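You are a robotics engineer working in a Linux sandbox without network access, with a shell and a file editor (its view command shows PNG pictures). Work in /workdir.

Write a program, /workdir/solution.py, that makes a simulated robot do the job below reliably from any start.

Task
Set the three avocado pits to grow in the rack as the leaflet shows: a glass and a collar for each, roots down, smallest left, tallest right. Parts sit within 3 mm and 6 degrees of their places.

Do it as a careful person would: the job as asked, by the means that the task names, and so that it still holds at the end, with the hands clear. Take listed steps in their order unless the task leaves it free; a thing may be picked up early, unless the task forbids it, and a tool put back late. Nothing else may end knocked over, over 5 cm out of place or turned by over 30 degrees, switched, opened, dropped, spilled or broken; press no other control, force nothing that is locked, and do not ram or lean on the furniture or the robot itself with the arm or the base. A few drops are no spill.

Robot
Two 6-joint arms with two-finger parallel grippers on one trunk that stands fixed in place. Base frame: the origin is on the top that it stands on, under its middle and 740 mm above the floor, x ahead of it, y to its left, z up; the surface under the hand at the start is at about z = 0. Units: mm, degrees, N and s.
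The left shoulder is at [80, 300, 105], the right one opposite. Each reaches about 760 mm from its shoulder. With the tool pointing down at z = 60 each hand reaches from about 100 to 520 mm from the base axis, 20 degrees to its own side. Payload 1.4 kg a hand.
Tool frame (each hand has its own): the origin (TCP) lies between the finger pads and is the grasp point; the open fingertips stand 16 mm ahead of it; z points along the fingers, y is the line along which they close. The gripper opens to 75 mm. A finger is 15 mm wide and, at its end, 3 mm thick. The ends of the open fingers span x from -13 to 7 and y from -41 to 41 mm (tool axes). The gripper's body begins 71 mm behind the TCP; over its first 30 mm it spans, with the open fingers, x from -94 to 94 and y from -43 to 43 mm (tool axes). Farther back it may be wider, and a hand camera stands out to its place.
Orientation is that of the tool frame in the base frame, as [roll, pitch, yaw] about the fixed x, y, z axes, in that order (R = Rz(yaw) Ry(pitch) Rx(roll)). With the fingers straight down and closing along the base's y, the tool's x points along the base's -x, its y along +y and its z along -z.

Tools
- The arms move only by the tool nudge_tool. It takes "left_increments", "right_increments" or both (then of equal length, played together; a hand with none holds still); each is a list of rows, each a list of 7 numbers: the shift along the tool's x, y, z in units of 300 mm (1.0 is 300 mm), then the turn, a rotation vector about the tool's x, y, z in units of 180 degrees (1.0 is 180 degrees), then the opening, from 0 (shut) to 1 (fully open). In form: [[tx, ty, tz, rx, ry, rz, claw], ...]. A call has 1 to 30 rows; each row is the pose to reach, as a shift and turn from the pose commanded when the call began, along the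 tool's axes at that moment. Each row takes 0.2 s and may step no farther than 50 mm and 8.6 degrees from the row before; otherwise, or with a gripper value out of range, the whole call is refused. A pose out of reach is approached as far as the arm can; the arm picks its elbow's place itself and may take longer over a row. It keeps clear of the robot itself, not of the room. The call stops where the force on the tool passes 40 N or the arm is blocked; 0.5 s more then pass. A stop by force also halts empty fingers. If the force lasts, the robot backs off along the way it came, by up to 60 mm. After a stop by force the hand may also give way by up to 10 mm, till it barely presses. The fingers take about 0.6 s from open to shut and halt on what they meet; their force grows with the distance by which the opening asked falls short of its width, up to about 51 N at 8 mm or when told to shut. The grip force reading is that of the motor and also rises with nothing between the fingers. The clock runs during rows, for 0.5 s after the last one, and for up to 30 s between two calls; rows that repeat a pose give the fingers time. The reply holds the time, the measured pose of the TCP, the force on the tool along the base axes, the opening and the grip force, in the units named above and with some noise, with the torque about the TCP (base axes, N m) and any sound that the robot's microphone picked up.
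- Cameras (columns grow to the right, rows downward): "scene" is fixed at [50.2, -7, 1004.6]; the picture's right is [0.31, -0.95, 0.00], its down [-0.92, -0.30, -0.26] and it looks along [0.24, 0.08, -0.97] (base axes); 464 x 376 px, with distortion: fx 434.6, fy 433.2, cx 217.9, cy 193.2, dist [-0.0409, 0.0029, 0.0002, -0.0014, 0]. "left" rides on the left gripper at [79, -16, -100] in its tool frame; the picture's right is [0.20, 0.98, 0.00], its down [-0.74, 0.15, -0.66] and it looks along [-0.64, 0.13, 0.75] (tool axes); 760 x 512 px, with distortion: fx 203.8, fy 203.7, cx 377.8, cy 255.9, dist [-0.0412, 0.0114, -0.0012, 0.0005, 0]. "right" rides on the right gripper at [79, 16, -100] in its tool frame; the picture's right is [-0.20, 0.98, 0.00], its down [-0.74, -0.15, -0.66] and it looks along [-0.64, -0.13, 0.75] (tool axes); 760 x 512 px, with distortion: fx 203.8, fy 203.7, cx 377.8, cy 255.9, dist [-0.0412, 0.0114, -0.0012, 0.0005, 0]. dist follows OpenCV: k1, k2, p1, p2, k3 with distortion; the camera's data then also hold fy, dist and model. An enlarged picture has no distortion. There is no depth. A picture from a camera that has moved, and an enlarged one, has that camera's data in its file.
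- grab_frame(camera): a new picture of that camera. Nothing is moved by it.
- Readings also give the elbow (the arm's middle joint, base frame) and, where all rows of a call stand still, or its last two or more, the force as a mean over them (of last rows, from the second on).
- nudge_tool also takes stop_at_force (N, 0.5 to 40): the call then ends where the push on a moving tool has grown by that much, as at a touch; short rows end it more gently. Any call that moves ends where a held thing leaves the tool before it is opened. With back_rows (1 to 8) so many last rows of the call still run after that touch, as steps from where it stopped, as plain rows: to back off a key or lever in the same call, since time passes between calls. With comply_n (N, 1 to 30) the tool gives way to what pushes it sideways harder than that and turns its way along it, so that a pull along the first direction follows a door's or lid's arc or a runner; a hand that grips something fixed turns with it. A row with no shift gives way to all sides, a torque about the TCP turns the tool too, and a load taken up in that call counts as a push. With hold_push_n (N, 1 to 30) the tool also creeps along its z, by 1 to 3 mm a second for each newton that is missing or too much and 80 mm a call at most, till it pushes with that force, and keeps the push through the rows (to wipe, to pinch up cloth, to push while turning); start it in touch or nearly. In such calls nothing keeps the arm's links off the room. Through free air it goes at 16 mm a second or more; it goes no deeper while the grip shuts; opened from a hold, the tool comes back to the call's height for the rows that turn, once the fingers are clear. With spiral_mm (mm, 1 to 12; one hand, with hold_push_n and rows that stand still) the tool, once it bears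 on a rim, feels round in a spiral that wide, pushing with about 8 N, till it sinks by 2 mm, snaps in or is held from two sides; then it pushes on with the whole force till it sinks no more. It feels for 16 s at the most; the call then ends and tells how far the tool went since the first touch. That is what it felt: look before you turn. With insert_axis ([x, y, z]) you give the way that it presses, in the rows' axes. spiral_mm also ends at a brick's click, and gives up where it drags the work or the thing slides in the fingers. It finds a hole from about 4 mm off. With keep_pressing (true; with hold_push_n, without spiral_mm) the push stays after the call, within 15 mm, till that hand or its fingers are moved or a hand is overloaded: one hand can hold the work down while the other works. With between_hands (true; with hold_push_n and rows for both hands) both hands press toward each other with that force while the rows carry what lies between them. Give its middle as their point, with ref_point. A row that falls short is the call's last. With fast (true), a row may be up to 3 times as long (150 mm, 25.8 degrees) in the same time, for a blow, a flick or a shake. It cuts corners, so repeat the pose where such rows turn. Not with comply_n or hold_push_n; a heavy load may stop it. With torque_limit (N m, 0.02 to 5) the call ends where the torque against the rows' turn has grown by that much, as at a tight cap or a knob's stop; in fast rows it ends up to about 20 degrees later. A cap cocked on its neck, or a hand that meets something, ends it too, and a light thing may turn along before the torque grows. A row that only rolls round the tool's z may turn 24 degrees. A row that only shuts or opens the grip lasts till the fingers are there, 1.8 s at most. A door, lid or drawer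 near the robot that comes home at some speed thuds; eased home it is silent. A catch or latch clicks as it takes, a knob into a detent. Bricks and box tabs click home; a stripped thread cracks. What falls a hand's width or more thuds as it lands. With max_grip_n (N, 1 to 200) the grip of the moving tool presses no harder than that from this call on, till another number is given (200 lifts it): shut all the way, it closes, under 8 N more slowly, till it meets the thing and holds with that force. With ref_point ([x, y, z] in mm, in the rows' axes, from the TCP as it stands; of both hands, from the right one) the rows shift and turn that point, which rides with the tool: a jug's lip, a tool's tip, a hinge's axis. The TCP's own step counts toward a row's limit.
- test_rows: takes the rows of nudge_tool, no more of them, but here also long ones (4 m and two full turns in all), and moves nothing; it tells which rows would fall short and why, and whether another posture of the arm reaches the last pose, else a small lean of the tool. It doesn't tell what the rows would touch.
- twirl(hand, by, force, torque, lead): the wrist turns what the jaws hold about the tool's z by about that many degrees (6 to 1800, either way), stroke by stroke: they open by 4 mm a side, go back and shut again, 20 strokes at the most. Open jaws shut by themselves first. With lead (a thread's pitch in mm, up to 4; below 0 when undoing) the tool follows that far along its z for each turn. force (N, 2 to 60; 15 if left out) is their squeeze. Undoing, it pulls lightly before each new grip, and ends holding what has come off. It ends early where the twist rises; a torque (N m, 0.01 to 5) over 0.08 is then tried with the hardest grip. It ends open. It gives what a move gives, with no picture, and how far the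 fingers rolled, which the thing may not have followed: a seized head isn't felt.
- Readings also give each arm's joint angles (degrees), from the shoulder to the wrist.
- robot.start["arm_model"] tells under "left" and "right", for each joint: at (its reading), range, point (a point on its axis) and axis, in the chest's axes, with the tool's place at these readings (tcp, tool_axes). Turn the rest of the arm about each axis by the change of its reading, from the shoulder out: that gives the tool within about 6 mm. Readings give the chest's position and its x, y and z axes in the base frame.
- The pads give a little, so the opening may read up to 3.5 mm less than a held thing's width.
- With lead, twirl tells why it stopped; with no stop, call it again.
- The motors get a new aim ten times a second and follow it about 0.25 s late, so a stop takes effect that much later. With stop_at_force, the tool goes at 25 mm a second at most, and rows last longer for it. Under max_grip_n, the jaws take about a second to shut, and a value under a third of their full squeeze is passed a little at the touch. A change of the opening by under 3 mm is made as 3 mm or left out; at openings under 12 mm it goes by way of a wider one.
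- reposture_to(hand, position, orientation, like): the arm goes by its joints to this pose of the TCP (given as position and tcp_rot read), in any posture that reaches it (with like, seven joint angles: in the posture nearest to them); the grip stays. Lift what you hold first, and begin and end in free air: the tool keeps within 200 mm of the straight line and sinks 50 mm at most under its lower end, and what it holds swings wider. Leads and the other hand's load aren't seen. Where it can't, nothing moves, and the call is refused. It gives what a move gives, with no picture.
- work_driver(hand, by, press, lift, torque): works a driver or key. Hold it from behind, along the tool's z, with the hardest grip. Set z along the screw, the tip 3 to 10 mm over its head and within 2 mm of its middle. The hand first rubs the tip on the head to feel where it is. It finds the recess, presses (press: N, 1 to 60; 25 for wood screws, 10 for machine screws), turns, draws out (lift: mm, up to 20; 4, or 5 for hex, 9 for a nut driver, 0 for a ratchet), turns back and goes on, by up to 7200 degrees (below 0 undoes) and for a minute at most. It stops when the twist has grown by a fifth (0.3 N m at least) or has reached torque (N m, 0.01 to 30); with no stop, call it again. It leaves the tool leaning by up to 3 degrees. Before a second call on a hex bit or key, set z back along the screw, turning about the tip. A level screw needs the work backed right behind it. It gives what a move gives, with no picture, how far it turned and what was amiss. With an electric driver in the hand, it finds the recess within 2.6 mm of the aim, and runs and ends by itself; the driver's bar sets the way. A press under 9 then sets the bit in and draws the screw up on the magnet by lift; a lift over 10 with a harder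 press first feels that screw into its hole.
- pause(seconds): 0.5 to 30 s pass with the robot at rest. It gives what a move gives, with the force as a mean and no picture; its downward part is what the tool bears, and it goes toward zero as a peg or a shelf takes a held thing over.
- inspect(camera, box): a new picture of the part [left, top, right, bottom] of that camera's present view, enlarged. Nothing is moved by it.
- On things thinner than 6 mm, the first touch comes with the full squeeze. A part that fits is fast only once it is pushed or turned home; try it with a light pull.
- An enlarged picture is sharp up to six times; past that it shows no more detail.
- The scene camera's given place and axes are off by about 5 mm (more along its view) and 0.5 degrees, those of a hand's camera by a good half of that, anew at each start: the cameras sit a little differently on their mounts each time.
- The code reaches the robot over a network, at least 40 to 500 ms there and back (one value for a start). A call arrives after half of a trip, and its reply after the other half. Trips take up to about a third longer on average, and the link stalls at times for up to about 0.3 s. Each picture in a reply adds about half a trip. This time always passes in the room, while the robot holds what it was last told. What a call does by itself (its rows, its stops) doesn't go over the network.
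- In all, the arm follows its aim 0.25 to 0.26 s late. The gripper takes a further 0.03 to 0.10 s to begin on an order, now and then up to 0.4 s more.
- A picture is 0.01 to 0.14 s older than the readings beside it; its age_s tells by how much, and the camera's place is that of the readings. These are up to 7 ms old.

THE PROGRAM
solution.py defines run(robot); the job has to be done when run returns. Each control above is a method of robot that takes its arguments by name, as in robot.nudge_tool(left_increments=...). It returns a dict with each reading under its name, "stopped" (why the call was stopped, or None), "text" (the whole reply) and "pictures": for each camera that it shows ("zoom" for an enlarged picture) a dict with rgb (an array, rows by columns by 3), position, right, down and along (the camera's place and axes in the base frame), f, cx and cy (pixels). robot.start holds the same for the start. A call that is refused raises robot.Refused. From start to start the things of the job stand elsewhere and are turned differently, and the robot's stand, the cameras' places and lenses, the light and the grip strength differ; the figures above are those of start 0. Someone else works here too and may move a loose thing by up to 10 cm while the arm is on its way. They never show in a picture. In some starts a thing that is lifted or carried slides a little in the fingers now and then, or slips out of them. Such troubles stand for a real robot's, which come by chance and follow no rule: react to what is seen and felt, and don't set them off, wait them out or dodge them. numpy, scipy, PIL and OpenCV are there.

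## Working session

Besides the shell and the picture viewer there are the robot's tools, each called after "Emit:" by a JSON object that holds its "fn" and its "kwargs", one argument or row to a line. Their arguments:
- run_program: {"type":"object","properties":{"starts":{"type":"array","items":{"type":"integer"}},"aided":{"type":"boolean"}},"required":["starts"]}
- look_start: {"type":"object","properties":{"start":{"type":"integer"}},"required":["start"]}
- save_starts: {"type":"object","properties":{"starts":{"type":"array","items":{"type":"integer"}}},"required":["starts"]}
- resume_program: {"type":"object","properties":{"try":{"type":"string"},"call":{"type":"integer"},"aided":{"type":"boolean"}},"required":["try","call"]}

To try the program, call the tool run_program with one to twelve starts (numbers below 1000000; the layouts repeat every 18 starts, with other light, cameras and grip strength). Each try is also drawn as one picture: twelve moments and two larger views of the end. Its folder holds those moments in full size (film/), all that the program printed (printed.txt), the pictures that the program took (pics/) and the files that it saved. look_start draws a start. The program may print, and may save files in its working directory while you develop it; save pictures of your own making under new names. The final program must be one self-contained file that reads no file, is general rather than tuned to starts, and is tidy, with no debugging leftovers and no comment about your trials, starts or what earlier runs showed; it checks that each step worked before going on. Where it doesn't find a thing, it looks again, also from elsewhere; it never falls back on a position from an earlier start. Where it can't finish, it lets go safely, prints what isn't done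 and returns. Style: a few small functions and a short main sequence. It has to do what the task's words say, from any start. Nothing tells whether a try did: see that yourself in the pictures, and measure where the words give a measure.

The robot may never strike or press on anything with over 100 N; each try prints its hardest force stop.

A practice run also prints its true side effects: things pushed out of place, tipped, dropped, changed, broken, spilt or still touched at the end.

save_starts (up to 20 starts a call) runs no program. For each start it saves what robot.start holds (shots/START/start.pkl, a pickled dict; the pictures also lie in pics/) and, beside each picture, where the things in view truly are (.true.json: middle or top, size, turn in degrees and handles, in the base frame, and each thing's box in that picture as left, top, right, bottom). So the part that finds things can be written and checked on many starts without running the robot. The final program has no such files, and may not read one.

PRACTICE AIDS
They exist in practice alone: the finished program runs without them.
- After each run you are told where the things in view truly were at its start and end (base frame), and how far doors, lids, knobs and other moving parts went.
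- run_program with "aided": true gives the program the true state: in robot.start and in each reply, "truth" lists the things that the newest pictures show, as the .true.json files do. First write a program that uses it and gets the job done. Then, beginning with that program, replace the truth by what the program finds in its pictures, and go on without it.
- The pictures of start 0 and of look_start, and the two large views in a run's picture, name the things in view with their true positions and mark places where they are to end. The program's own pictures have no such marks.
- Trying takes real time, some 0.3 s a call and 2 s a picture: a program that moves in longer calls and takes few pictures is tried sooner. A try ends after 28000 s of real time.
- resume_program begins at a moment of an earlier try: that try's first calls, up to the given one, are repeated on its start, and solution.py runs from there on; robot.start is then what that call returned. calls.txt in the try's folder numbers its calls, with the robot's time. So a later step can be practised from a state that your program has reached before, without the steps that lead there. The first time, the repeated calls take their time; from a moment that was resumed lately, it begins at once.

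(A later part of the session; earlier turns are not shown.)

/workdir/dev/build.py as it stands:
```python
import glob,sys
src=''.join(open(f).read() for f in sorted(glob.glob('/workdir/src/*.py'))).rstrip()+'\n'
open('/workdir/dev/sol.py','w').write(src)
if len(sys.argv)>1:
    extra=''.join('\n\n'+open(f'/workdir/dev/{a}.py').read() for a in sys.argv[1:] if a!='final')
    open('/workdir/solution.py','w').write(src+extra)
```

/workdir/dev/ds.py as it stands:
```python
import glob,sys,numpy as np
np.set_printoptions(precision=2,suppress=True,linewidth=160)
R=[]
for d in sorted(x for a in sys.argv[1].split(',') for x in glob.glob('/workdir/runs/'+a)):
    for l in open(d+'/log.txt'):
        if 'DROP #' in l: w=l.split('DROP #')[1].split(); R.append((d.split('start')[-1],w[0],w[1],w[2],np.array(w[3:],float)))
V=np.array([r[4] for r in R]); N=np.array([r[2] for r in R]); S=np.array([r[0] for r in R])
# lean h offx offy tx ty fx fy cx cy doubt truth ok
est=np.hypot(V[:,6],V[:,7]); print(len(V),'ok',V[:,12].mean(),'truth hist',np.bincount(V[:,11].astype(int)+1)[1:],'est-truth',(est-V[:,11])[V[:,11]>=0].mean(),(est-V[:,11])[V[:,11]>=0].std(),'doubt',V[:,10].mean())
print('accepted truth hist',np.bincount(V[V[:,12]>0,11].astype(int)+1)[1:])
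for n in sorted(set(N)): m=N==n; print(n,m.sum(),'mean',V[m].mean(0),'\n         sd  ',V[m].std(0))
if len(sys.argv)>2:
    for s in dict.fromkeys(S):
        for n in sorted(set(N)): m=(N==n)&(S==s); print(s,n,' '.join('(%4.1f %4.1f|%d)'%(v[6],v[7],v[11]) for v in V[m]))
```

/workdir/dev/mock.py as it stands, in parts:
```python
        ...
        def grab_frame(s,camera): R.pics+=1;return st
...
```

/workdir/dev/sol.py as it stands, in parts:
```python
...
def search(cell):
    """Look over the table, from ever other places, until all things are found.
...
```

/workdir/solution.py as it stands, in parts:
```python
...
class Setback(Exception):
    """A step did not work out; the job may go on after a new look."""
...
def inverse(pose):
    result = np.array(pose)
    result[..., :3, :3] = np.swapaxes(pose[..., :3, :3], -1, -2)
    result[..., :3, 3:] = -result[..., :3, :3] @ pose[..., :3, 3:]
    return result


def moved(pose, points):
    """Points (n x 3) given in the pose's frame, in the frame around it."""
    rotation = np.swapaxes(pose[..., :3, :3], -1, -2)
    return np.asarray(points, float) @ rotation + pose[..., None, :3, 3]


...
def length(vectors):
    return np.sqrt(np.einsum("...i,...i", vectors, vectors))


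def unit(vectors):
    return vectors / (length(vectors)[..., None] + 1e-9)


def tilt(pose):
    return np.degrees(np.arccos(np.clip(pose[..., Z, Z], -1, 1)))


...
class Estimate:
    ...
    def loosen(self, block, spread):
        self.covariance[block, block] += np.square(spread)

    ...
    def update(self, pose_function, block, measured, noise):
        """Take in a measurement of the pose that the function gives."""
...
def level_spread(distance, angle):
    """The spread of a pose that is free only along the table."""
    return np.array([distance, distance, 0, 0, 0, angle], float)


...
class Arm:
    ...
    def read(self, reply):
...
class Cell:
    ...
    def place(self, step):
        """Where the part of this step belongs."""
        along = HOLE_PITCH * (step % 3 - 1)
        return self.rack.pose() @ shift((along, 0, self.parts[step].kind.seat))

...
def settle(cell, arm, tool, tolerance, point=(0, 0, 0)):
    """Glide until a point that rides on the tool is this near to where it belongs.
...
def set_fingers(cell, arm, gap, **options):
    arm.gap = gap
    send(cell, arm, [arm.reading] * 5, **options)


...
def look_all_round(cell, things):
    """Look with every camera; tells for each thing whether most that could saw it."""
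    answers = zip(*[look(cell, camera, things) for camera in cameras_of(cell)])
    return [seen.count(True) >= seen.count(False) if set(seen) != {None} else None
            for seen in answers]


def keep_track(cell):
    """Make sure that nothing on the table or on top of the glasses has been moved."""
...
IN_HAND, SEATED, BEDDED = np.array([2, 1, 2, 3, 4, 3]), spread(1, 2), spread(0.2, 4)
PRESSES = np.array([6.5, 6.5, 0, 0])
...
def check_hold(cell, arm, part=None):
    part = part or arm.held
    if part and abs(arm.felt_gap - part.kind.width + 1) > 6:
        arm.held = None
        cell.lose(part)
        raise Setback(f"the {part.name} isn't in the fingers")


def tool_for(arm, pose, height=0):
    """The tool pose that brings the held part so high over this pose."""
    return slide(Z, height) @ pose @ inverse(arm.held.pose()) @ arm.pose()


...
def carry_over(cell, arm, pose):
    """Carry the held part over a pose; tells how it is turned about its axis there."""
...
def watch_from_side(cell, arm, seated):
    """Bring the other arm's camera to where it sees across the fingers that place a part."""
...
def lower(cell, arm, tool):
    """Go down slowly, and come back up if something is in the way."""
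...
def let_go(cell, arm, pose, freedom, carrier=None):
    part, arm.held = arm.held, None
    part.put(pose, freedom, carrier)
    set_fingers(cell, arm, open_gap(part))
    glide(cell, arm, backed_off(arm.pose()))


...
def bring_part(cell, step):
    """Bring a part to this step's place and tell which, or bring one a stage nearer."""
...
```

```bash
cd /workdir/dev; cat > cc.py <<'E'
# dev only: collar centring variants; stops after the collars
_Cell.open_steps = lambda self: [s for s in range(6) if s not in self.placed]
_put_in = put_in; _K = [0]; _VARS = globals().get('_VARS', 'ABC')
def _mouth(t): return moved(t.pose(), [(0, 0, 85 if t.name == 'glass' else 4)])[0, :2]
def put_in(cell, arm, step):
    if step < 3: return _put_in(cell, arm, step)
    _K[0] += 1; v = _VARS[_K[0] % len(_VARS)]
    part, kind = arm.held, arm.held.kind; glass = cell.placed[step - 3]
    azimuth = carry_over(cell, arm, cell.place(step))
    cell.estimate.loosen(glass.block, level_spread(0.3, 0))
    def seat():
        pose = cell.place(step)
        if v != 'A': pose[:2, 3] = _mouth(glass)
        return pose @ azimuth
    def line_up(height, tolerance, under):
        check_hold(cell, arm)
        seen = look_all_round(cell, [under, part]); log('SEEN', under.name, seen)
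        if not all(seen) and under is cell.rack:
            keep_track(cell); raise Setback("don't show")
        point = moved(inverse(arm.pose()) @ part.pose(), [(0, 0, 4)])[0]
        settle(cell, arm, tool_for(arm, seat(), height), (tolerance, tolerance, 1.5), point)
    watch_from_side(cell, arm, tool_for(arm, seat()))
    line_up(kind.depth + 8, 1.5, cell.rack)
    if v == 'B': line_up(kind.depth, 0.3, glass)
    else:
        line_up(kind.depth + 3, 0.5, glass); lower(cell, arm, tool_for(arm, seat(), 2))
    y = unit(arm.pose()[:2, Y]); A = np.array([(y[1], -y[0]), y])
    before = A @ (_mouth(part) - _mouth(glass)); h = (part.pose() - seat())[2, 3]; t = tilt(part.pose())
    let_go(cell, arm, seat(), SEATED, cell.rack)
    look_all_round(cell, [glass, part]); after = _mouth(part) - _mouth(glass)
    T = [t for c in ('left', 'right', 'scene') for t in cell.robot.r.grab_frame(camera=c)['truth']]
    tr = [min((x for x in T if n in x['name']), key=lambda x: length(x['centre'][:2] - _mouth(glass)))['centre'][:2] for n in ('collar', 'glass')]
    log('CC #%d' % _N[0], v, ' '.join('%.2f' % x for x in np.r_[h, t, before, A @ after, after, np.subtract(*tr)]))
_do_step2 = do_step; _AGAIN = {}
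def do_step(cell, step):
    while step >= 3 and _AGAIN.get(step, 0) < 5:
        _AGAIN[step] = _AGAIN.get(step, 0) + 1
        part = bring_part(cell, step)
        if not part: return
    _do_step2(cell, step)
E
cat > cs.py <<'E'
import glob,sys,numpy as np
np.set_printoptions(precision=2,suppress=True,linewidth=160)
R=[l.split('CC #')[1].split() for d in sorted(glob.glob('/workdir/runs/'+sys.argv[1])) for l in open(d+'/log.txt') if 'CC #' in l]
V=np.array([r[2:] for r in R],float);N=np.array([r[1] for r in R]);ok=np.abs(V[:,8:]).max(1)<5;V,N=V[ok],N[ok]
for n in sorted(set(N)):
    v=V[N==n];r=np.hypot(*v[:,4:6].T)
    print(n,len(v),'h,t',v[:,:2].mean(0),'before sd',v[:,2:4].std(0),'after mean',v[:,4:6].mean(0),'sd',v[:,4:6].std(0),'shift sd',(v[:,4:6]-v[:,2:4]).std(0),'r quantiles',np.quantile(r,[.25,.5,.75,.9,1]),'truth E|d| %.2f'%np.abs(v[:,8:]).mean())
e,t=V[:,6:8].ravel(),V[:,8:].ravel();print('slope truth~est',(e@t)/(e@e))
for a,b in((0,.15),(.15,.3),(.3,.5),(.5,.75),(.75,9)): m=(abs(e)>=a)&(abs(e)<b);print(a,b,m.sum(),'E|t| %.2f signed %.2f'%(abs(t[m]).mean(),(t*np.sign(e))[m].mean()))
E
python3 build.py hooks cc
```

```text
(no output)
```

Emit:
{"fn": "run_program", "kwargs": {
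  "starts": [30006,30008,30012,30016],
  "aided": true
}}

```text
start 30006: the program ran to its end; ended at 830 s after 880 calls; force stops 0; side effects: none; picture: runs/054_start30006/film.png
truly, at the start (base frame, mm): sprouting rack middle [273.0, -29.0, 41.0], turned 13.0 degrees; tall glass middle [347.0, 177.0, 45.0], turned 158.0 degrees; pit collar middle [263.0, 96.0, 12.0], turned -77.0 degrees; tall glass middle [548.0, 304.0, 45.0], turned -79.0 degrees; pit collar middle [267.0, 223.0, 12.0], turned -121.0 degrees; tall glass middle [422.0, 251.0, 45.0], turned 50.0 degrees; pit collar middle [277.0, 319.0, 12.0], turned -72.0 degrees; split avocado pit middle [238.0, -180.0, 17.0], turned 18.0 degrees; budding avocado pit middle [154.0, -191.0, 17.0], turned 49.0 degrees; leafy avocado pit middle [403.0, -209.0, 17.0], turned 35.0 degrees; red cup middle [342.0, 424.0, 23.0], turned -90.0 degrees; cup lid middle [432.0, 420.0, 11.0], turned -90.0 degrees; cup lid middle [252.0, 416.0, 11.0], turned -90.0 degrees; purple cup middle [432.0, 513.0, 23.0], turned -90.0 degrees; white cup middle [342.0, 513.0, 23.0], turned -90.0 degrees; cup lid middle [252.0, 509.0, 11.0], turned -90.0 degrees
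truly, at the end (base frame, mm): sprouting rack middle [273.0, -29.0, 41.0], turned 13.0 degrees; tall glass middle [273.0, -29.0, 65.0], turned 125.0 degrees; pit collar middle [273.0, -29.0, 113.0], turned -31.0 degrees; tall glass middle [348.0, -12.0, 65.0], turned -116.0 degrees; pit collar middle [197.0, -46.0, 113.0], turned -118.0 degrees; tall glass middle [197.0, -45.0, 65.0], turned -18.0 degrees; pit collar middle [349.0, -12.0, 113.0], turned -59.0 degrees; split avocado pit middle [238.0, -180.0, 17.0], turned 18.0 degrees; budding avocado pit middle [154.0, -191.0, 17.0], turned 49.0 degrees; leafy avocado pit middle [403.0, -209.0, 17.0], turned 35.0 degrees; pit nursery leaflet middle [562.0, 27.0, 133.0], turned -90.0 degrees; cup lid middle [252.0, 416.0, 11.0], turned -90.0 degrees; red cup middle [342.0, 424.0, 23.0], turned -90.0 degrees; cup lid middle [432.0, 420.0, 11.0], turned -90.0 degrees
All parts are in place.

start 30008: the program ran to its end; ended at 753 s after 797 calls; force stops 0; side effects: none; picture: runs/054_start30008/film.png
truly, at the start (base frame, mm): sprouting rack middle [372.0, 8.0, 41.0], turned 94.0 degrees; tall glass middle [280.0, 220.0, 45.0], turned -12.0 degrees; pit collar middle [173.0, 91.0, 12.0], turned 27.0 degrees; tall glass middle [374.0, 227.0, 45.0], turned 119.0 degrees; pit collar middle [227.0, 316.0, 12.0], turned 156.0 degrees; tall glass middle [397.0, 302.0, 45.0], turned -77.0 degrees; pit collar middle [321.0, 303.0, 12.0], turned 80.0 degrees; split avocado pit middle [280.0, -197.0, 17.0], turned 36.0 degrees; budding avocado pit middle [153.0, -185.0, 17.0], turned 47.0 degrees; leafy avocado pit middle [449.0, -238.0, 17.0], turned 29.0 degrees; red cup middle [342.0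, 424.0, 23.0], turned -90.0 degrees; cup lid middle [432.0, 420.0, 11.0], turned -90.0 degrees; cup lid middle [252.0, 416.0, 11.0], turned -90.0 degrees; purple cup middle [432.0, 513.0, 23.0], turned -90.0 degrees; white cup middle [342.0, 513.0, 23.0], turned -90.0 degrees; pit nursery leaflet middle [591.0, 89.0, 133.0], turned -92.0 degrees
truly, at the end (base frame, mm): sprouting rack middle [372.0, 8.0, 41.0], turned 94.0 degrees; tall glass middle [377.0, -70.0, 65.0], turned -18.0 degrees; pit collar middle [377.0, -69.0, 113.0], turned -41.0 degrees; tall glass middle [371.0, 8.0, 65.0], turned 44.0 degrees; pit collar middle [366.0, 86.0, 113.0], turned 132.0 degrees; tall glass middle [366.0, 86.0, 65.0], turned -155.0 degrees; pit collar middle [372.0, 8.0, 113.0], turned 14.0 degrees; split avocado pit middle [280.0, -197.0, 17.0], turned 36.0 degrees; budding avocado pit middle [153.0, -185.0, 17.0], turned 47.0 degrees; leafy avocado pit middle [449.0, -238.0, 17.0], turned 29.0 degrees; pit nursery leaflet middle [591.0, 89.0, 133.0], turned -92.0 degrees
All parts are in place.

start 30012: the program ran to its end; ended at 620 s after 599 calls; force stops 0; side effects: nursery glass1 broken; picture: runs/054_start30012/film.png
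truly, at the start (base frame, mm): sprouting rack middle [370.0, -61.0, 41.0], turned 174.0 degrees; tall glass middle [333.0, 102.0, 45.0], turned 161.0 degrees; pit collar middle [224.0, 155.0, 12.0], turned -42.0 degrees; tall glass middle [457.0, 151.0, 45.0], turned -132.0 degrees; pit collar middle [323.0, 181.0, 12.0], turned -100.0 degrees; tall glass middle [496.0, 293.0, 45.0], turned 92.0 degrees; pit collar middle [420.0, 246.0, 12.0], turned -37.0 degrees; split avocado pit middle [275.0, -231.0, 17.0], turned 16.0 degrees; budding avocado pit middle [184.0, -212.0, 17.0], turned 22.0 degrees; leafy avocado pit middle [452.0, -225.0, 17.0], turned 53.0 degrees; red cup middle [342.0, 424.0, 23.0], turned -90.0 degrees; cup lid middle [432.0, 420.0, 11.0], turned -90.0 degrees; cup lid middle [252.0, 416.0, 11.0], turned -90.0 degrees; purple cup middle [432.0, 513.0, 23.0], turned -90.0 degrees; white cup middle [342.0, 513.0, 23.0], turned -90.0 degrees; cup lid middle [252.0, 509.0, 11.0], turned -90.0 degrees
truly, at the end (base frame, mm): sprouting rack middle [371.0, -58.0, 41.0], turned 175.0 degrees; tall glass middle [449.0, -65.0, 65.0], turned 155.0 degrees; pit collar middle [224.0, 155.0, 12.0], turned -42.0 degrees; tall glass middle [-8648.0, 3753.0, -60695.0], turned -156.0 degrees; pit collar middle [503.0, 6.0, 12.0], turned -173.0 degrees; tall glass middle [293.0, -51.0, 65.0], turned 49.0 degrees; pit collar middle [506.0, 161.0, 12.0], turned -174.0 degrees; split avocado pit middle [275.0, -231.0, 17.0], turned 16.0 degrees; budding avocado pit middle [184.0, -212.0, 17.0], turned 22.0 degrees; leafy avocado pit middle [452.0, -225.0, 17.0], turned 53.0 degrees
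Setback: the left arm fell short: stopped in row 5 (left hand): the held thing left the tool; the commanded pose is now the measured one.
Setback: the collar doesn't sit in its place.
Not in place: collar, collar, a glass that broke

start 30016: the program ran to its end; ended at 924 s after 713 calls; force stops 0; side effects: none; picture: runs/054_start30016/film.png
truly, at the start (base frame, mm): sprouting rack middle [289.0, 98.0, 41.0], turned -169.0 degrees; tall glass middle [390.0, 235.0, 45.0], turned -58.0 degrees; pit collar middle [232.0, 244.0, 12.0], turned -132.0 degrees; tall glass middle [473.0, 149.0, 45.0], turned -152.0 degrees; pit collar middle [208.0, 331.0, 12.0], turned 93.0 degrees; tall glass middle [472.0, 215.0, 45.0], turned 90.0 degrees; pit collar middle [317.0, 263.0, 12.0], turned -91.0 degrees; split avocado pit middle [214.0, -225.0, 17.0], turned 8.0 degrees; budding avocado pit middle [131.0, -87.0, 17.0], turned -5.0 degrees; leafy avocado pit middle [423.0, -112.0, 17.0], turned 56.0 degrees; red cup middle [342.0, 424.0, 23.0], turned -90.0 degrees; cup lid middle [432.0, 420.0, 11.0], turned -90.0 degrees; cup lid middle [252.0, 416.0, 11.0], turned -90.0 degrees; purple cup middle [432.0, 513.0, 23.0], turned -90.0 degrees; white cup middle [342.0, 513.0, 23.0], turned -90.0 degrees; cup lid middle [252.0, 509.0, 11.0], turned -90.0 degrees
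truly, at the end (base frame, mm): sprouting rack middle [289.0, 98.0, 41.0], turned -169.0 degrees; tall glass middle [366.0, 114.0, 65.0], turned -78.0 degrees; pit collar middle [289.0, 99.0, 113.0], turned -90.0 degrees; tall glass middle [214.0, 83.0, 65.0], turned 159.0 degrees; pit collar middle [213.0, 83.0, 113.0], turned -47.0 degrees; tall glass middle [289.0, 99.0, 65.0], turned 103.0 degrees; pit collar middle [366.0, 114.0, 113.0], turned -169.0 degrees; split avocado pit middle [214.0, -225.0, 17.0], turned 8.0 degrees; budding avocado pit middle [131.0, -87.0, 17.0], turned -5.0 degrees; leafy avocado pit middle [423.0, -112.0, 17.0], turned 56.0 degrees; cup lid middle [252.0, 416.0, 11.0], turned -90.0 degrees; red cup middle [342.0, 424.0, 23.0], turned -90.0 degrees; cup lid middle [432.0, 420.0, 11.0], turned -90.0 degrees
All parts are in place.
```

```bash
cd /workdir/dev; python3 cs.py '054*'; grep -h "SEEN glass" ../runs/054*/log.txt | sed 's/.*SEEN//' | sort | uniq -c; grep -B200 crash ../runs/054_start30012/log.txt | grep "CC #\|crash" | cut -c14-170 | tail -3;  grep -B3 -A1 crash ../runs/054_start30012/log.txt | cut -c14-150
```

```text
A 17 h,t [2.21 0.2 ] before sd [0.62 0.4 ] after mean [0.14 0.  ] sd [0.39 0.37] shift sd [0.35 0.5 ] r quantiles [0.47 0.52 0.62 0.7  0.81] truth E|d| 0.32
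B 18 h,t [9.04 0.16] before sd [0.22 0.15] after mean [0.21 0.03] sd [0.34 0.41] shift sd [0.45 0.45] r quantiles [0.29 0.48 0.72 0.92 0.99] truth E|d| 0.22
C 18 h,t [2.32 0.17] before sd [0.36 0.38] after mean [ 0.1  -0.06] sd [0.26 0.47] shift sd [0.27 0.59] r quantiles [0.47 0.53 0.62 0.69 0.91] truth E|d| 0.42
slope truth~est 0.9269953559999036
0 0.15 26 E|t| 0.15 signed 0.15
0.15 0.3 30 E|t| 0.07 signed 0.07
0.3 0.5 23 E|t| 0.65 signed 0.65
0.5 0.75 23 E|t| 0.48 signed 0.48
0.75 9 4 E|t| 0.50 signed 0.50
     54  glass [True, True]
 CC #476 B 8.88 0.25 -0.13 0.04 -0.11 -0.21 -0.01 -0.23 0.00 0.00
 CC #513 C 1.02 0.02 -0.27 -0.09 -0.10 -0.62 0.28 -0.56 0.00 -1.00
    #553 {'heard': 'crash, thud'}
   #550 r glide 2 at [371.6 -59.5 133.5] err [ 0.6 -0.8  1. ] F [-0.3 -0.4 -1. ] gap 52.9 
   #551 r glide 2 at [371.2 -59.  133.2] err [-0.   0.   0.2] F [-1.8  0.4 -0.4] gap 52.9 
   #552 r put_in 3 at [370.9 -59.7 122.3] err [-0.2 -0.8 -0.5] F [ 0.8  1.5 -0.6] gap 52.9 {'stop_at_force': 18}
    #553 {'heard': 'crash, thud'}
   #553 r let_go 5 at [372.8 -57.6 124.6] err [2.  2.1 2. ] F [ 0.7  0.4 -0.1] gap 68.0 
```

```bash
cd /workdir/dev
python3 - <<'E'
import glob,re,numpy as np
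for d in sorted(glob.glob('/workdir/runs/054*')):
    o={k:[] for k in 'ABC'}
    for l in open(d+'/log.txt'):
        m=re.search(r'#\d+ (\w) let_go 5 at.*err \[([^]]*)\]',l)
        if m and 'gap 6' in l and not seen: arm,err,seen=m[1],m[2].split(),1
        if 'SEEN' in l: seen=0
        if 'CC #' in l:
            w=l.split('CC #')[1].split();v=np.array(w[2:],float);o[w[1]].append('%s(%.1f %.1f>%.1f %.1f|%s)'%(arm,*v[2:6],','.join(err[:2])))
    print(d[-5:],' '.join(o['B']))
E
python3 ds.py '043*' | head -8
```

```text
30006 l(-0.1 -0.2>0.4 -0.4|0.1,0.2) r(-0.2 0.0>0.0 -0.1|0.3,0.5) r(-0.2 -0.2>0.6 -0.2|0.,0.) r(0.2 0.1>0.9 0.3|0.3,0.5) r(-0.0 -0.1>0.4 -0.5|1.,0.9)
30008 r(0.3 -0.1>0.5 0.0|-0.1,0.) r(0.0 0.0>-0.4 -0.6|0.7,0.5) l(0.1 -0.2>0.1 -0.3|1.2,-0.6) l(-0.1 -0.1>0.6 0.7|1.,-0.7) l(0.8 -0.1>-0.2 -0.2|-0.2,-0.2)
30012 l(-0.0 0.2>0.4 -0.2|0.1,-1.) r(0.1 0.1>0.0 0.1|1.1,0.1) r(-0.1 0.0>-0.1 -0.2|1.1,1.1)
30016 l(-0.1 -0.2>0.5 0.9|1.2,-0.4) l(-0.1 0.2>0.4 0.6|0.5,-0.1) l(0.2 0.2>-0.1 -0.2|0.7,0.3) l(0.2 -0.0>0.0 0.3|0.4,-0.5) l(0.1 -0.1>-0.1 0.4|-0.3,0.3)
75 ok 0.49333333333333335 truth hist [ 2 11  9  7  7  7  1  8  6  7  9  1] est-truth -0.28439407837824004 0.7902386700845618 doubt 0.9023999999999998
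accepted truth hist [ 2 11  9  7  7  1]
budd 23 mean [75.82  4.   -0.02 -0.01  0.02  0.05  0.14 -0.97  0.    0.03  0.64  5.74  0.35] 
         sd   [5.62 0.41 0.18 0.11 0.16 0.19 3.37 5.55 0.07 0.15 0.58 3.39 0.48]
leaf 25 mean [76.29  3.79 -0.01 -0.02  0.02  0.    2.37 -0.44  0.02 -0.    0.57  4.92  0.56] 
         sd   [5.68 0.44 0.14 0.14 0.16 0.14 3.77 3.32 0.14 0.12 0.7  2.59 0.5 ]
spli 27 mean [76.57  3.86  0.01 -0.03 -0.05  0.04 -0.44 -0.33 -0.02 -0.04  1.44  4.89  0.56] 
         sd   [5.59 0.49 0.13 0.16 0.15 0.15 3.27 4.34 0.05 0.1  0.35 3.63 0.5 ]
```

```bash
cd /workdir/dev; python3 - <<'E'
s=open('cc.py').read()
s=s.replace("_Cell.open_steps = lambda self: [s for s in range(6) if s not in self.placed]\n","")
s=s.replace("globals().get('_VARS', 'ABC')","'DDB'").replace("if step < 3: return","if step < 3 or step > 5: return")
s=s.replace("    if v == 'B': line_up","    if v == 'D': set_fingers(cell, arm, 0, max_grip_n=3)\n    if v in 'BD': line_up")
s=s.replace("_do_step2","_do_step3").replace("_AGAIN","_AGAIN3").replace("_K","_K3").replace("while step >= 3 and _AGAIN3.get(step, 0) < 5","while 6 > step >= 3 and _AGAIN3.get(step, 0) < 2")
s+='''
def _soft(cell, arm, collar, seat):
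    h = PRESSES[0]; part = arm.held
    set_fingers(cell, arm, 0, max_grip_n=3)
    look_all_round(cell, [collar, part]); seat = seat.copy(); seat[:2, 3] = moved(collar.pose(), [(0, 0, 15)])[0, :2]
    settle(cell, arm, tool_for(arm, seat, h), (0.35, 0.35, 0.8), (inverse(arm.pose()) @ part.pose())[:3, 3])
    P = part.pose(); A = _REL['A']; _REL.update(off=A @ (P - seat)[:3, 3], h=(P - seat)[2, 3], t=np.degrees(A @ P[:3, Z]))
    let_go(cell, arm, seat, BEDDED, collar)
_bed_in = _soft; _VAR = [[1.5], [3]]; _TIMES = 2
'''
open('cd.py','w').write(s)
E
python3 build.py hooks again cd
```

```text
(no output)
```

Emit:
{"fn": "run_program", "kwargs": {
  "starts": [30006,30008,30012,30016],
  "aided": true
}}

```text
start 30006: the program ran to its end; ended at 886 s after 887 calls; force stops 0; side effects: none; picture: runs/055_start30006/film.png
truly, at the start (base frame, mm): sprouting rack middle [273.0, -29.0, 41.0], turned 13.0 degrees; tall glass middle [347.0, 177.0, 45.0], turned 158.0 degrees; pit collar middle [263.0, 96.0, 12.0], turned -77.0 degrees; tall glass middle [548.0, 304.0, 45.0], turned -79.0 degrees; pit collar middle [267.0, 223.0, 12.0], turned -121.0 degrees; tall glass middle [422.0, 251.0, 45.0], turned 50.0 degrees; pit collar middle [277.0, 319.0, 12.0], turned -72.0 degrees; split avocado pit middle [238.0, -180.0, 17.0], turned 18.0 degrees; budding avocado pit middle [154.0, -191.0, 17.0], turned 49.0 degrees; leafy avocado pit middle [403.0, -209.0, 17.0], turned 35.0 degrees; red cup middle [342.0, 424.0, 23.0], turned -90.0 degrees; cup lid middle [432.0, 420.0, 11.0], turned -90.0 degrees; cup lid middle [252.0, 416.0, 11.0], turned -90.0 degrees; purple cup middle [432.0, 513.0, 23.0], turned -90.0 degrees; white cup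 middle [342.0, 513.0, 23.0], turned -90.0 degrees; cup lid middle [252.0, 509.0, 11.0], turned -90.0 degrees
truly, at the end (base frame, mm): sprouting rack middle [273.0, -29.0, 41.0], turned 13.0 degrees; tall glass middle [273.0, -29.0, 65.0], turned 124.0 degrees; pit collar middle [273.0, -30.0, 113.0], turned -32.0 degrees; tall glass middle [349.0, -12.0, 65.0], turned -104.0 degrees; pit collar middle [197.0, -47.0, 113.0], turned -127.0 degrees; tall glass middle [197.0, -47.0, 65.0], turned -19.0 degrees; pit collar middle [349.0, -12.0, 113.0], turned -169.0 degrees; split avocado pit middle [197.0, -47.0, 120.0], turned 80.0 degrees; budding avocado pit middle [272.0, -30.0, 123.0], turned 103.0 degrees; leafy avocado pit middle [349.0, -12.0, 141.0], turned 75.0 degrees; pit nursery leaflet middle [562.0, 27.0, 133.0], turned -90.0 degrees; cup lid middle [252.0, 416.0, 11.0], turned -90.0 degrees; red cup middle [342.0, 424.0, 23.0], turned -90.0 degrees; cup lid middle [432.0, 420.0, 11.0], turned -90.0 degrees
All parts are in place.

start 30008: the program ran to its end; ended at 806 s after 874 calls; force stops 0; side effects: none; picture: runs/055_start30008/film.png
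truly, at the start (base frame, mm): sprouting rack middle [372.0, 8.0, 41.0], turned 94.0 degrees; tall glass middle [280.0, 220.0, 45.0], turned -12.0 degrees; pit collar middle [173.0, 91.0, 12.0], turned 27.0 degrees; tall glass middle [374.0, 227.0, 45.0], turned 119.0 degrees; pit collar middle [227.0, 316.0, 12.0], turned 156.0 degrees; tall glass middle [397.0, 302.0, 45.0], turned -77.0 degrees; pit collar middle [321.0, 303.0, 12.0], turned 80.0 degrees; split avocado pit middle [280.0, -197.0, 17.0], turned 36.0 degrees; budding avocado pit middle [153.0, -185.0, 17.0], turned 47.0 degrees; leafy avocado pit middle [449.0, -238.0, 17.0], turned 29.0 degrees; red cup middle [342.0, 424.0, 23.0], turned -90.0 degrees; cup lid middle [432.0, 420.0, 11.0], turned -90.0 degrees; cup lid middle [252.0, 416.0, 11.0], turned -90.0 degrees; purple cup middle [432.0, 513.0, 23.0], turned -90.0 degrees; white cup middle [342.0, 513.0, 23.0], turned -90.0 degrees; pit nursery leaflet middle [591.0, 89.0, 133.0], turned -92.0 degrees
truly, at the end (base frame, mm): sprouting rack middle [372.0, 8.0, 41.0], turned 94.0 degrees; tall glass middle [377.0, -70.0, 65.0], turned -17.0 degrees; pit collar middle [377.0, -71.0, 113.0], turned -39.0 degrees; tall glass middle [372.0, 8.0, 65.0], turned 35.0 degrees; pit collar middle [367.0, 85.0, 113.0], turned 59.0 degrees; tall glass middle [366.0, 85.0, 65.0], turned -160.0 degrees; pit collar middle [372.0, 8.0, 113.0], turned 5.0 degrees; split avocado pit middle [377.0, -71.0, 120.0], turned 55.0 degrees; budding avocado pit middle [372.0, 9.0, 123.0], turned 14.0 degrees; leafy avocado pit middle [367.0, 85.0, 141.0], turned 41.0 degrees; pit nursery leaflet middle [591.0, 89.0, 133.0], turned -92.0 degrees; cup lid middle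 [252.0, 416.0, 11.0], turned -90.0 degrees; red cup middle [342.0, 424.0, 23.0], turned -90.0 degrees; cup lid middle [432.0, 420.0, 11.0], turned -90.0 degrees
All parts are in place.

start 30012: the program ran to its end; ended at 949 s after 998 calls; force stops 0; side effects: none; picture: runs/055_start30012/film.png
truly, at the start (base frame, mm): sprouting rack middle [370.0, -61.0, 41.0], turned 174.0 degrees; tall glass middle [333.0, 102.0, 45.0], turned 161.0 degrees; pit collar middle [224.0, 155.0, 12.0], turned -42.0 degrees; tall glass middle [457.0, 151.0, 45.0], turned -132.0 degrees; pit collar middle [323.0, 181.0, 12.0], turned -100.0 degrees; tall glass middle [496.0, 293.0, 45.0], turned 92.0 degrees; pit collar middle [420.0, 246.0, 12.0], turned -37.0 degrees; split avocado pit middle [275.0, -231.0, 17.0], turned 16.0 degrees; budding avocado pit middle [184.0, -212.0, 17.0], turned 22.0 degrees; leafy avocado pit middle [452.0, -225.0, 17.0], turned 53.0 degrees; red cup middle [342.0, 424.0, 23.0], turned -90.0 degrees; cup lid middle [432.0, 420.0, 11.0], turned -90.0 degrees; cup lid middle [252.0, 416.0, 11.0], turned -90.0 degrees; purple cup middle [432.0, 513.0, 23.0], turned -90.0 degrees; white cup middle [342.0, 513.0, 23.0], turned -90.0 degrees; cup lid middle [252.0, 509.0, 11.0], turned -90.0 degrees
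truly, at the end (base frame, mm): sprouting rack middle [370.0, -61.0, 41.0], turned 174.0 degrees; tall glass middle [448.0, -69.0, 65.0], turned 140.0 degrees; pit collar middle [293.0, -53.0, 113.0], turned -55.0 degrees; tall glass middle [370.0, -62.0, 65.0], turned -157.0 degrees; pit collar middle [369.0, -61.0, 113.0], turned -157.0 degrees; tall glass middle [293.0, -53.0, 65.0], turned 46.0 degrees; pit collar middle [448.0, -68.0, 113.0], turned -133.0 degrees; split avocado pit middle [448.0, -68.0, 120.0], turned 64.0 degrees; budding avocado pit middle [369.0, -61.0, 123.0], turned 61.0 degrees; leafy avocado pit middle [293.0, -53.0, 141.0], turned 63.0 degrees; pit nursery leaflet middle [629.0, -47.0, 133.0], turned -91.0 degrees; red cup middle [342.0, 424.0, 23.0], turned -90.0 degrees; cup lid middle [252.0, 416.0, 11.0], turned -90.0 degrees
Setback: the budding pit doesn't sit in its place.
All parts are in place.

start 30016: the program ran to its end; ended at 973 s after 722 calls; force stops 0; side effects: none; picture: runs/055_start30016/film.png
truly, at the start (base frame, mm): sprouting rack middle [289.0, 98.0, 41.0], turned -169.0 degrees; tall glass middle [390.0, 235.0, 45.0], turned -58.0 degrees; pit collar middle [232.0, 244.0, 12.0], turned -132.0 degrees; tall glass middle [473.0, 149.0, 45.0], turned -152.0 degrees; pit collar middle [208.0, 331.0, 12.0], turned 93.0 degrees; tall glass middle [472.0, 215.0, 45.0], turned 90.0 degrees; pit collar middle [317.0, 263.0, 12.0], turned -91.0 degrees; split avocado pit middle [214.0, -225.0, 17.0], turned 8.0 degrees; budding avocado pit middle [131.0, -87.0, 17.0], turned -5.0 degrees; leafy avocado pit middle [423.0, -112.0, 17.0], turned 56.0 degrees; red cup middle [342.0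, 424.0, 23.0], turned -90.0 degrees; cup lid middle [432.0, 420.0, 11.0], turned -90.0 degrees; cup lid middle [252.0, 416.0, 11.0], turned -90.0 degrees; purple cup middle [432.0, 513.0, 23.0], turned -90.0 degrees; white cup middle [342.0, 513.0, 23.0], turned -90.0 degrees; cup lid middle [252.0, 509.0, 11.0], turned -90.0 degrees
truly, at the end (base frame, mm): sprouting rack middle [289.0, 98.0, 41.0], turned -169.0 degrees; tall glass middle [366.0, 113.0, 65.0], turned -65.0 degrees; pit collar middle [289.0, 99.0, 113.0], turned -91.0 degrees; tall glass middle [213.0, 82.0, 65.0], turned 148.0 degrees; pit collar middle [214.0, 82.0, 113.0], turned -16.0 degrees; tall glass middle [289.0, 99.0, 65.0], turned 108.0 degrees; pit collar middle [365.0, 114.0, 113.0], turned -159.0 degrees; split avocado pit middle [365.0, 114.0, 120.0], turned 82.0 degrees; budding avocado pit middle [289.0, 99.0, 123.0], turned 105.0 degrees; leafy avocado pit middle [214.0, 82.0, 141.0], turned 100.0 degrees; cup lid middle [252.0, 416.0, 11.0], turned -90.0 degrees; red cup middle [342.0, 424.0, 23.0], turned -90.0 degrees; cup lid middle [432.0, 420.0, 11.0], turned -90.0 degrees; pit nursery leaflet middle [621.0, 57.0, 133.0], turned -93.0 degrees; cup lid middle [252.0, 509.0, 11.0], turned -90.0 degrees; white cup middle [342.0, 513.0, 23.0], turned -90.0 degrees
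All parts are in place.
```

```bash
cd /workdir/dev; python3 cs.py '055*' | head -3; python3 ds.py '055*' v
```

```text
B 8 h,t [8.76 0.21] before sd [0.13 0.06] after mean [ 0.21 -0.05] sd [0.38 0.46] shift sd [0.38 0.45] r quantiles [0.52 0.68 0.76 0.78 0.81] truth E|d| 0.25
D 16 h,t [8.89 0.19] before sd [0.16 0.12] after mean [0.06 0.12] sd [0.38 0.5 ] shift sd [0.35 0.5 ] r quantiles [0.27 0.55 0.74 0.97 1.22] truth E|d| 0.38
slope truth~est 0.6458655508050579
25 ok 0.76 truth hist [1 6 3 7 2 1 2 1 0 2] est-truth -0.04827741364468854 0.7529025335854591 doubt 0.8308
accepted truth hist [1 6 3 7 2]
1.5 12 mean [77.8   1.33  0.07 -0.03 -0.04 -0.05 -0.01  0.18 -0.02 -0.07  0.77  2.5   0.92] 
         sd   [5.12 0.28 0.15 0.13 0.15 0.13 1.82 2.92 0.03 0.23 0.55 2.25 0.28]
3 13 mean [83.94  3.07  0.05  0.01  0.04 -0.02  0.22 -0.4  -0.02  0.    0.89  4.08  0.62] 
         sd   [6.75 0.35 0.09 0.17 0.14 0.2  2.55 3.48 0.04 0.04 0.58 2.3  0.49]
30006 1.5 ( 1.1  0.8|1) (-0.5  1.6|2) ( 1.6 -0.5|2)
30006 3 ( 2.3 -0.0|4) (-1.0  6.2|6) (-1.6 -2.1|3)
30008 1.5 (-1.5 -0.1|1) ( 2.9 -0.7|3) ( 0.3  1.6|1)
30008 3 ( 1.2 -1.5|1) ( 5.1 -1.9|5) (-5.5  4.5|7)
30012 1.5 ( 0.1  2.2|3) (-3.5 -8.4|9) (-2.2  4.1|4) ( 0.3 -0.8|1)
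30012 3 ( 0.2 -2.3|3) ( 0.6  2.7|3) ( 2.1 -5.7|6) ( 2.6  1.9|3)
30016 1.5 (-1.1  0.4|0) ( 2.5  2.0|3)
30016 3 (-2.4 -6.2|9) ( 0.4 -1.9|2) (-1.1  0.8|1)
```

```bash
cd /workdir
python3 - <<'E'
import glob,re,numpy as np
np.set_printoptions(precision=2,suppress=True)
P=[];Q=[];n=[]
for f in glob.glob('runs/05[45]*/log.txt'):
    seq=[];last=None
    for l in open(f):
        m=re.search(r'#(\d+) (\w) glide 2 at \[([^]]*)\] err \[([^]]*)\]',l)
        if m and (last is None or int(m[1])==last+1): seq.append(np.array(m[4].split(),float));last=int(m[1])
        else:
            P+=[np.r_[a,b] for a,b in zip(seq[1:],seq[2:])];Q+=[np.r_[a,b] for a,b in zip(seq[1:],seq[3:])];seq=[];last=None
P=np.array(P);Q=np.array(Q);print(len(P),P.mean(0),P.std(0),[round(np.corrcoef(P[:,i],P[:,i+3])[0,1],2) for i in range(3)],[round(np.corrcoef(Q[:,i],Q[:,i+3])[0,1],2) for i in range(3)])
print(np.quantile(np.abs(P[:,:3]),[.1,.25,.5,.75,.9,.99],axis=0).T)
E
grep -B14 -m2 "let_go 5.*gap \(49\|50\)" runs/055_start30008/log.txt | grep " at " | cut -c18-130
```

```text
428 [ 0.06 -0.01 -0.02  0.04 -0.01  0.  ] [0.53 0.46 0.62 0.48 0.44 0.59] [np.float64(-0.15), np.float64(-0.22), np.float64(-0.19)] [np.float64(-0.14), np.float64(-0.23), np.float64(-0.29)]
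[[0.1  0.2  0.4  0.6  0.8  1.4 ]
 [0.1  0.2  0.3  0.5  0.73 1.2 ]
 [0.1  0.2  0.4  0.7  1.1  1.67]]
466 r glide 2 at [373.1 -73.8 139.7] err [-0.8  0.8 -1. ] F [ 0.2 -0.8  0. ] gap 35.4 
467 r glide 2 at [374.1 -74.5 140.1] err [ 0.5 -0.1 -0.3] F [-1.3 -0.4  0. ] gap 35.4 
468 r _soft 5 at [374.3 -74.6 140.2] err [ 0.2 -0.1  0.1] F [ 0.8  0.8 -1.1] gap 35.5 {'max_grip_n': 3}
472 r let_go 5 at [374.5 -74.5 140.6] err [0.4 0.1 0.3] F [ 0.6 -0.1 -1.2] gap 49.6 
527 r glide 2 at [375.8 -71.6 143.4] err [ 1.6 -0.   0.7] F [0.  0.  0.6] gap 35.5 
528 r glide 2 at [375.1 -71.6 142.3] err [ 0.4 -0.  -0.6] F [0.7 0.1 0.1] gap 35.5 
529 r glide 2 at [374.6 -71.8 143.2] err [ 0.1 -0.2  0.6] F [0.7 0.6 0.2] gap 35.5 
530 r _soft 5 at [374.3 -71.9 142.9] err [-0.3 -0.1 -0.4] F [ 0.7 -1.2  0.5] gap 35.5 {'max_grip_n': 3}
534 r glide 2 at [374.1 -71.6 140. ] err [-0.1 -0.  -0.3] F [-0.1  0.2  0.2] gap 35.5 
535 r let_go 5 at [374.7 -71.3 141.3] err [0.6 0.3 1.3] F [ 0.3 -0.8  0.1] gap 49.6 
```

```bash
cd /workdir; awk '$1>=560{c=substr($4,1,1); if(c!=p) printf " %s%s", $1, c; else printf "%s", c; p=c}' runs/051_start30027/calls.txt
```

```text
 560ii 562n 563i 564nnnnn 569ii 571n 572iiiiiiiiii 582n 583ii 585nnnnnn 591iiiii 596n 597iiiiiiii 605n 606i 607nnnn 611ii 613n 614iiiiiiiiiii 625n 626ii 628nnnnnn 634iiiii 639n 640iiiiiii 647n 648i 649nnnn 653ii 655n 656iiiiiiiiii 666n 667ii 669nnnnnn 675iiiii 680n 681iiiiiiii 689n 690i 691nnnn 695ii 697n 698iiiiiiiiiii 709n 710ii 712nnnnnn 718iiiii 723n 724iiiiiii 731n 732i 733nnnnn 738ii 740n 741iiiiiiiii 750n 751ii 753nnnnnn 759iiiii 764n 765iiiiiiiiii 775n 776i 777nnnn 781ii 783n 784iiiiiiiii 793n 794ii 796nnnnnn 802iiiii 807n 808iiiiiii 815n 816i 817nnnn 821ii 823nn 825iiiii 830n 831iii 834nn 836iii 839nnnnnn 845iii 848nnnn 852iiiiiii
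```

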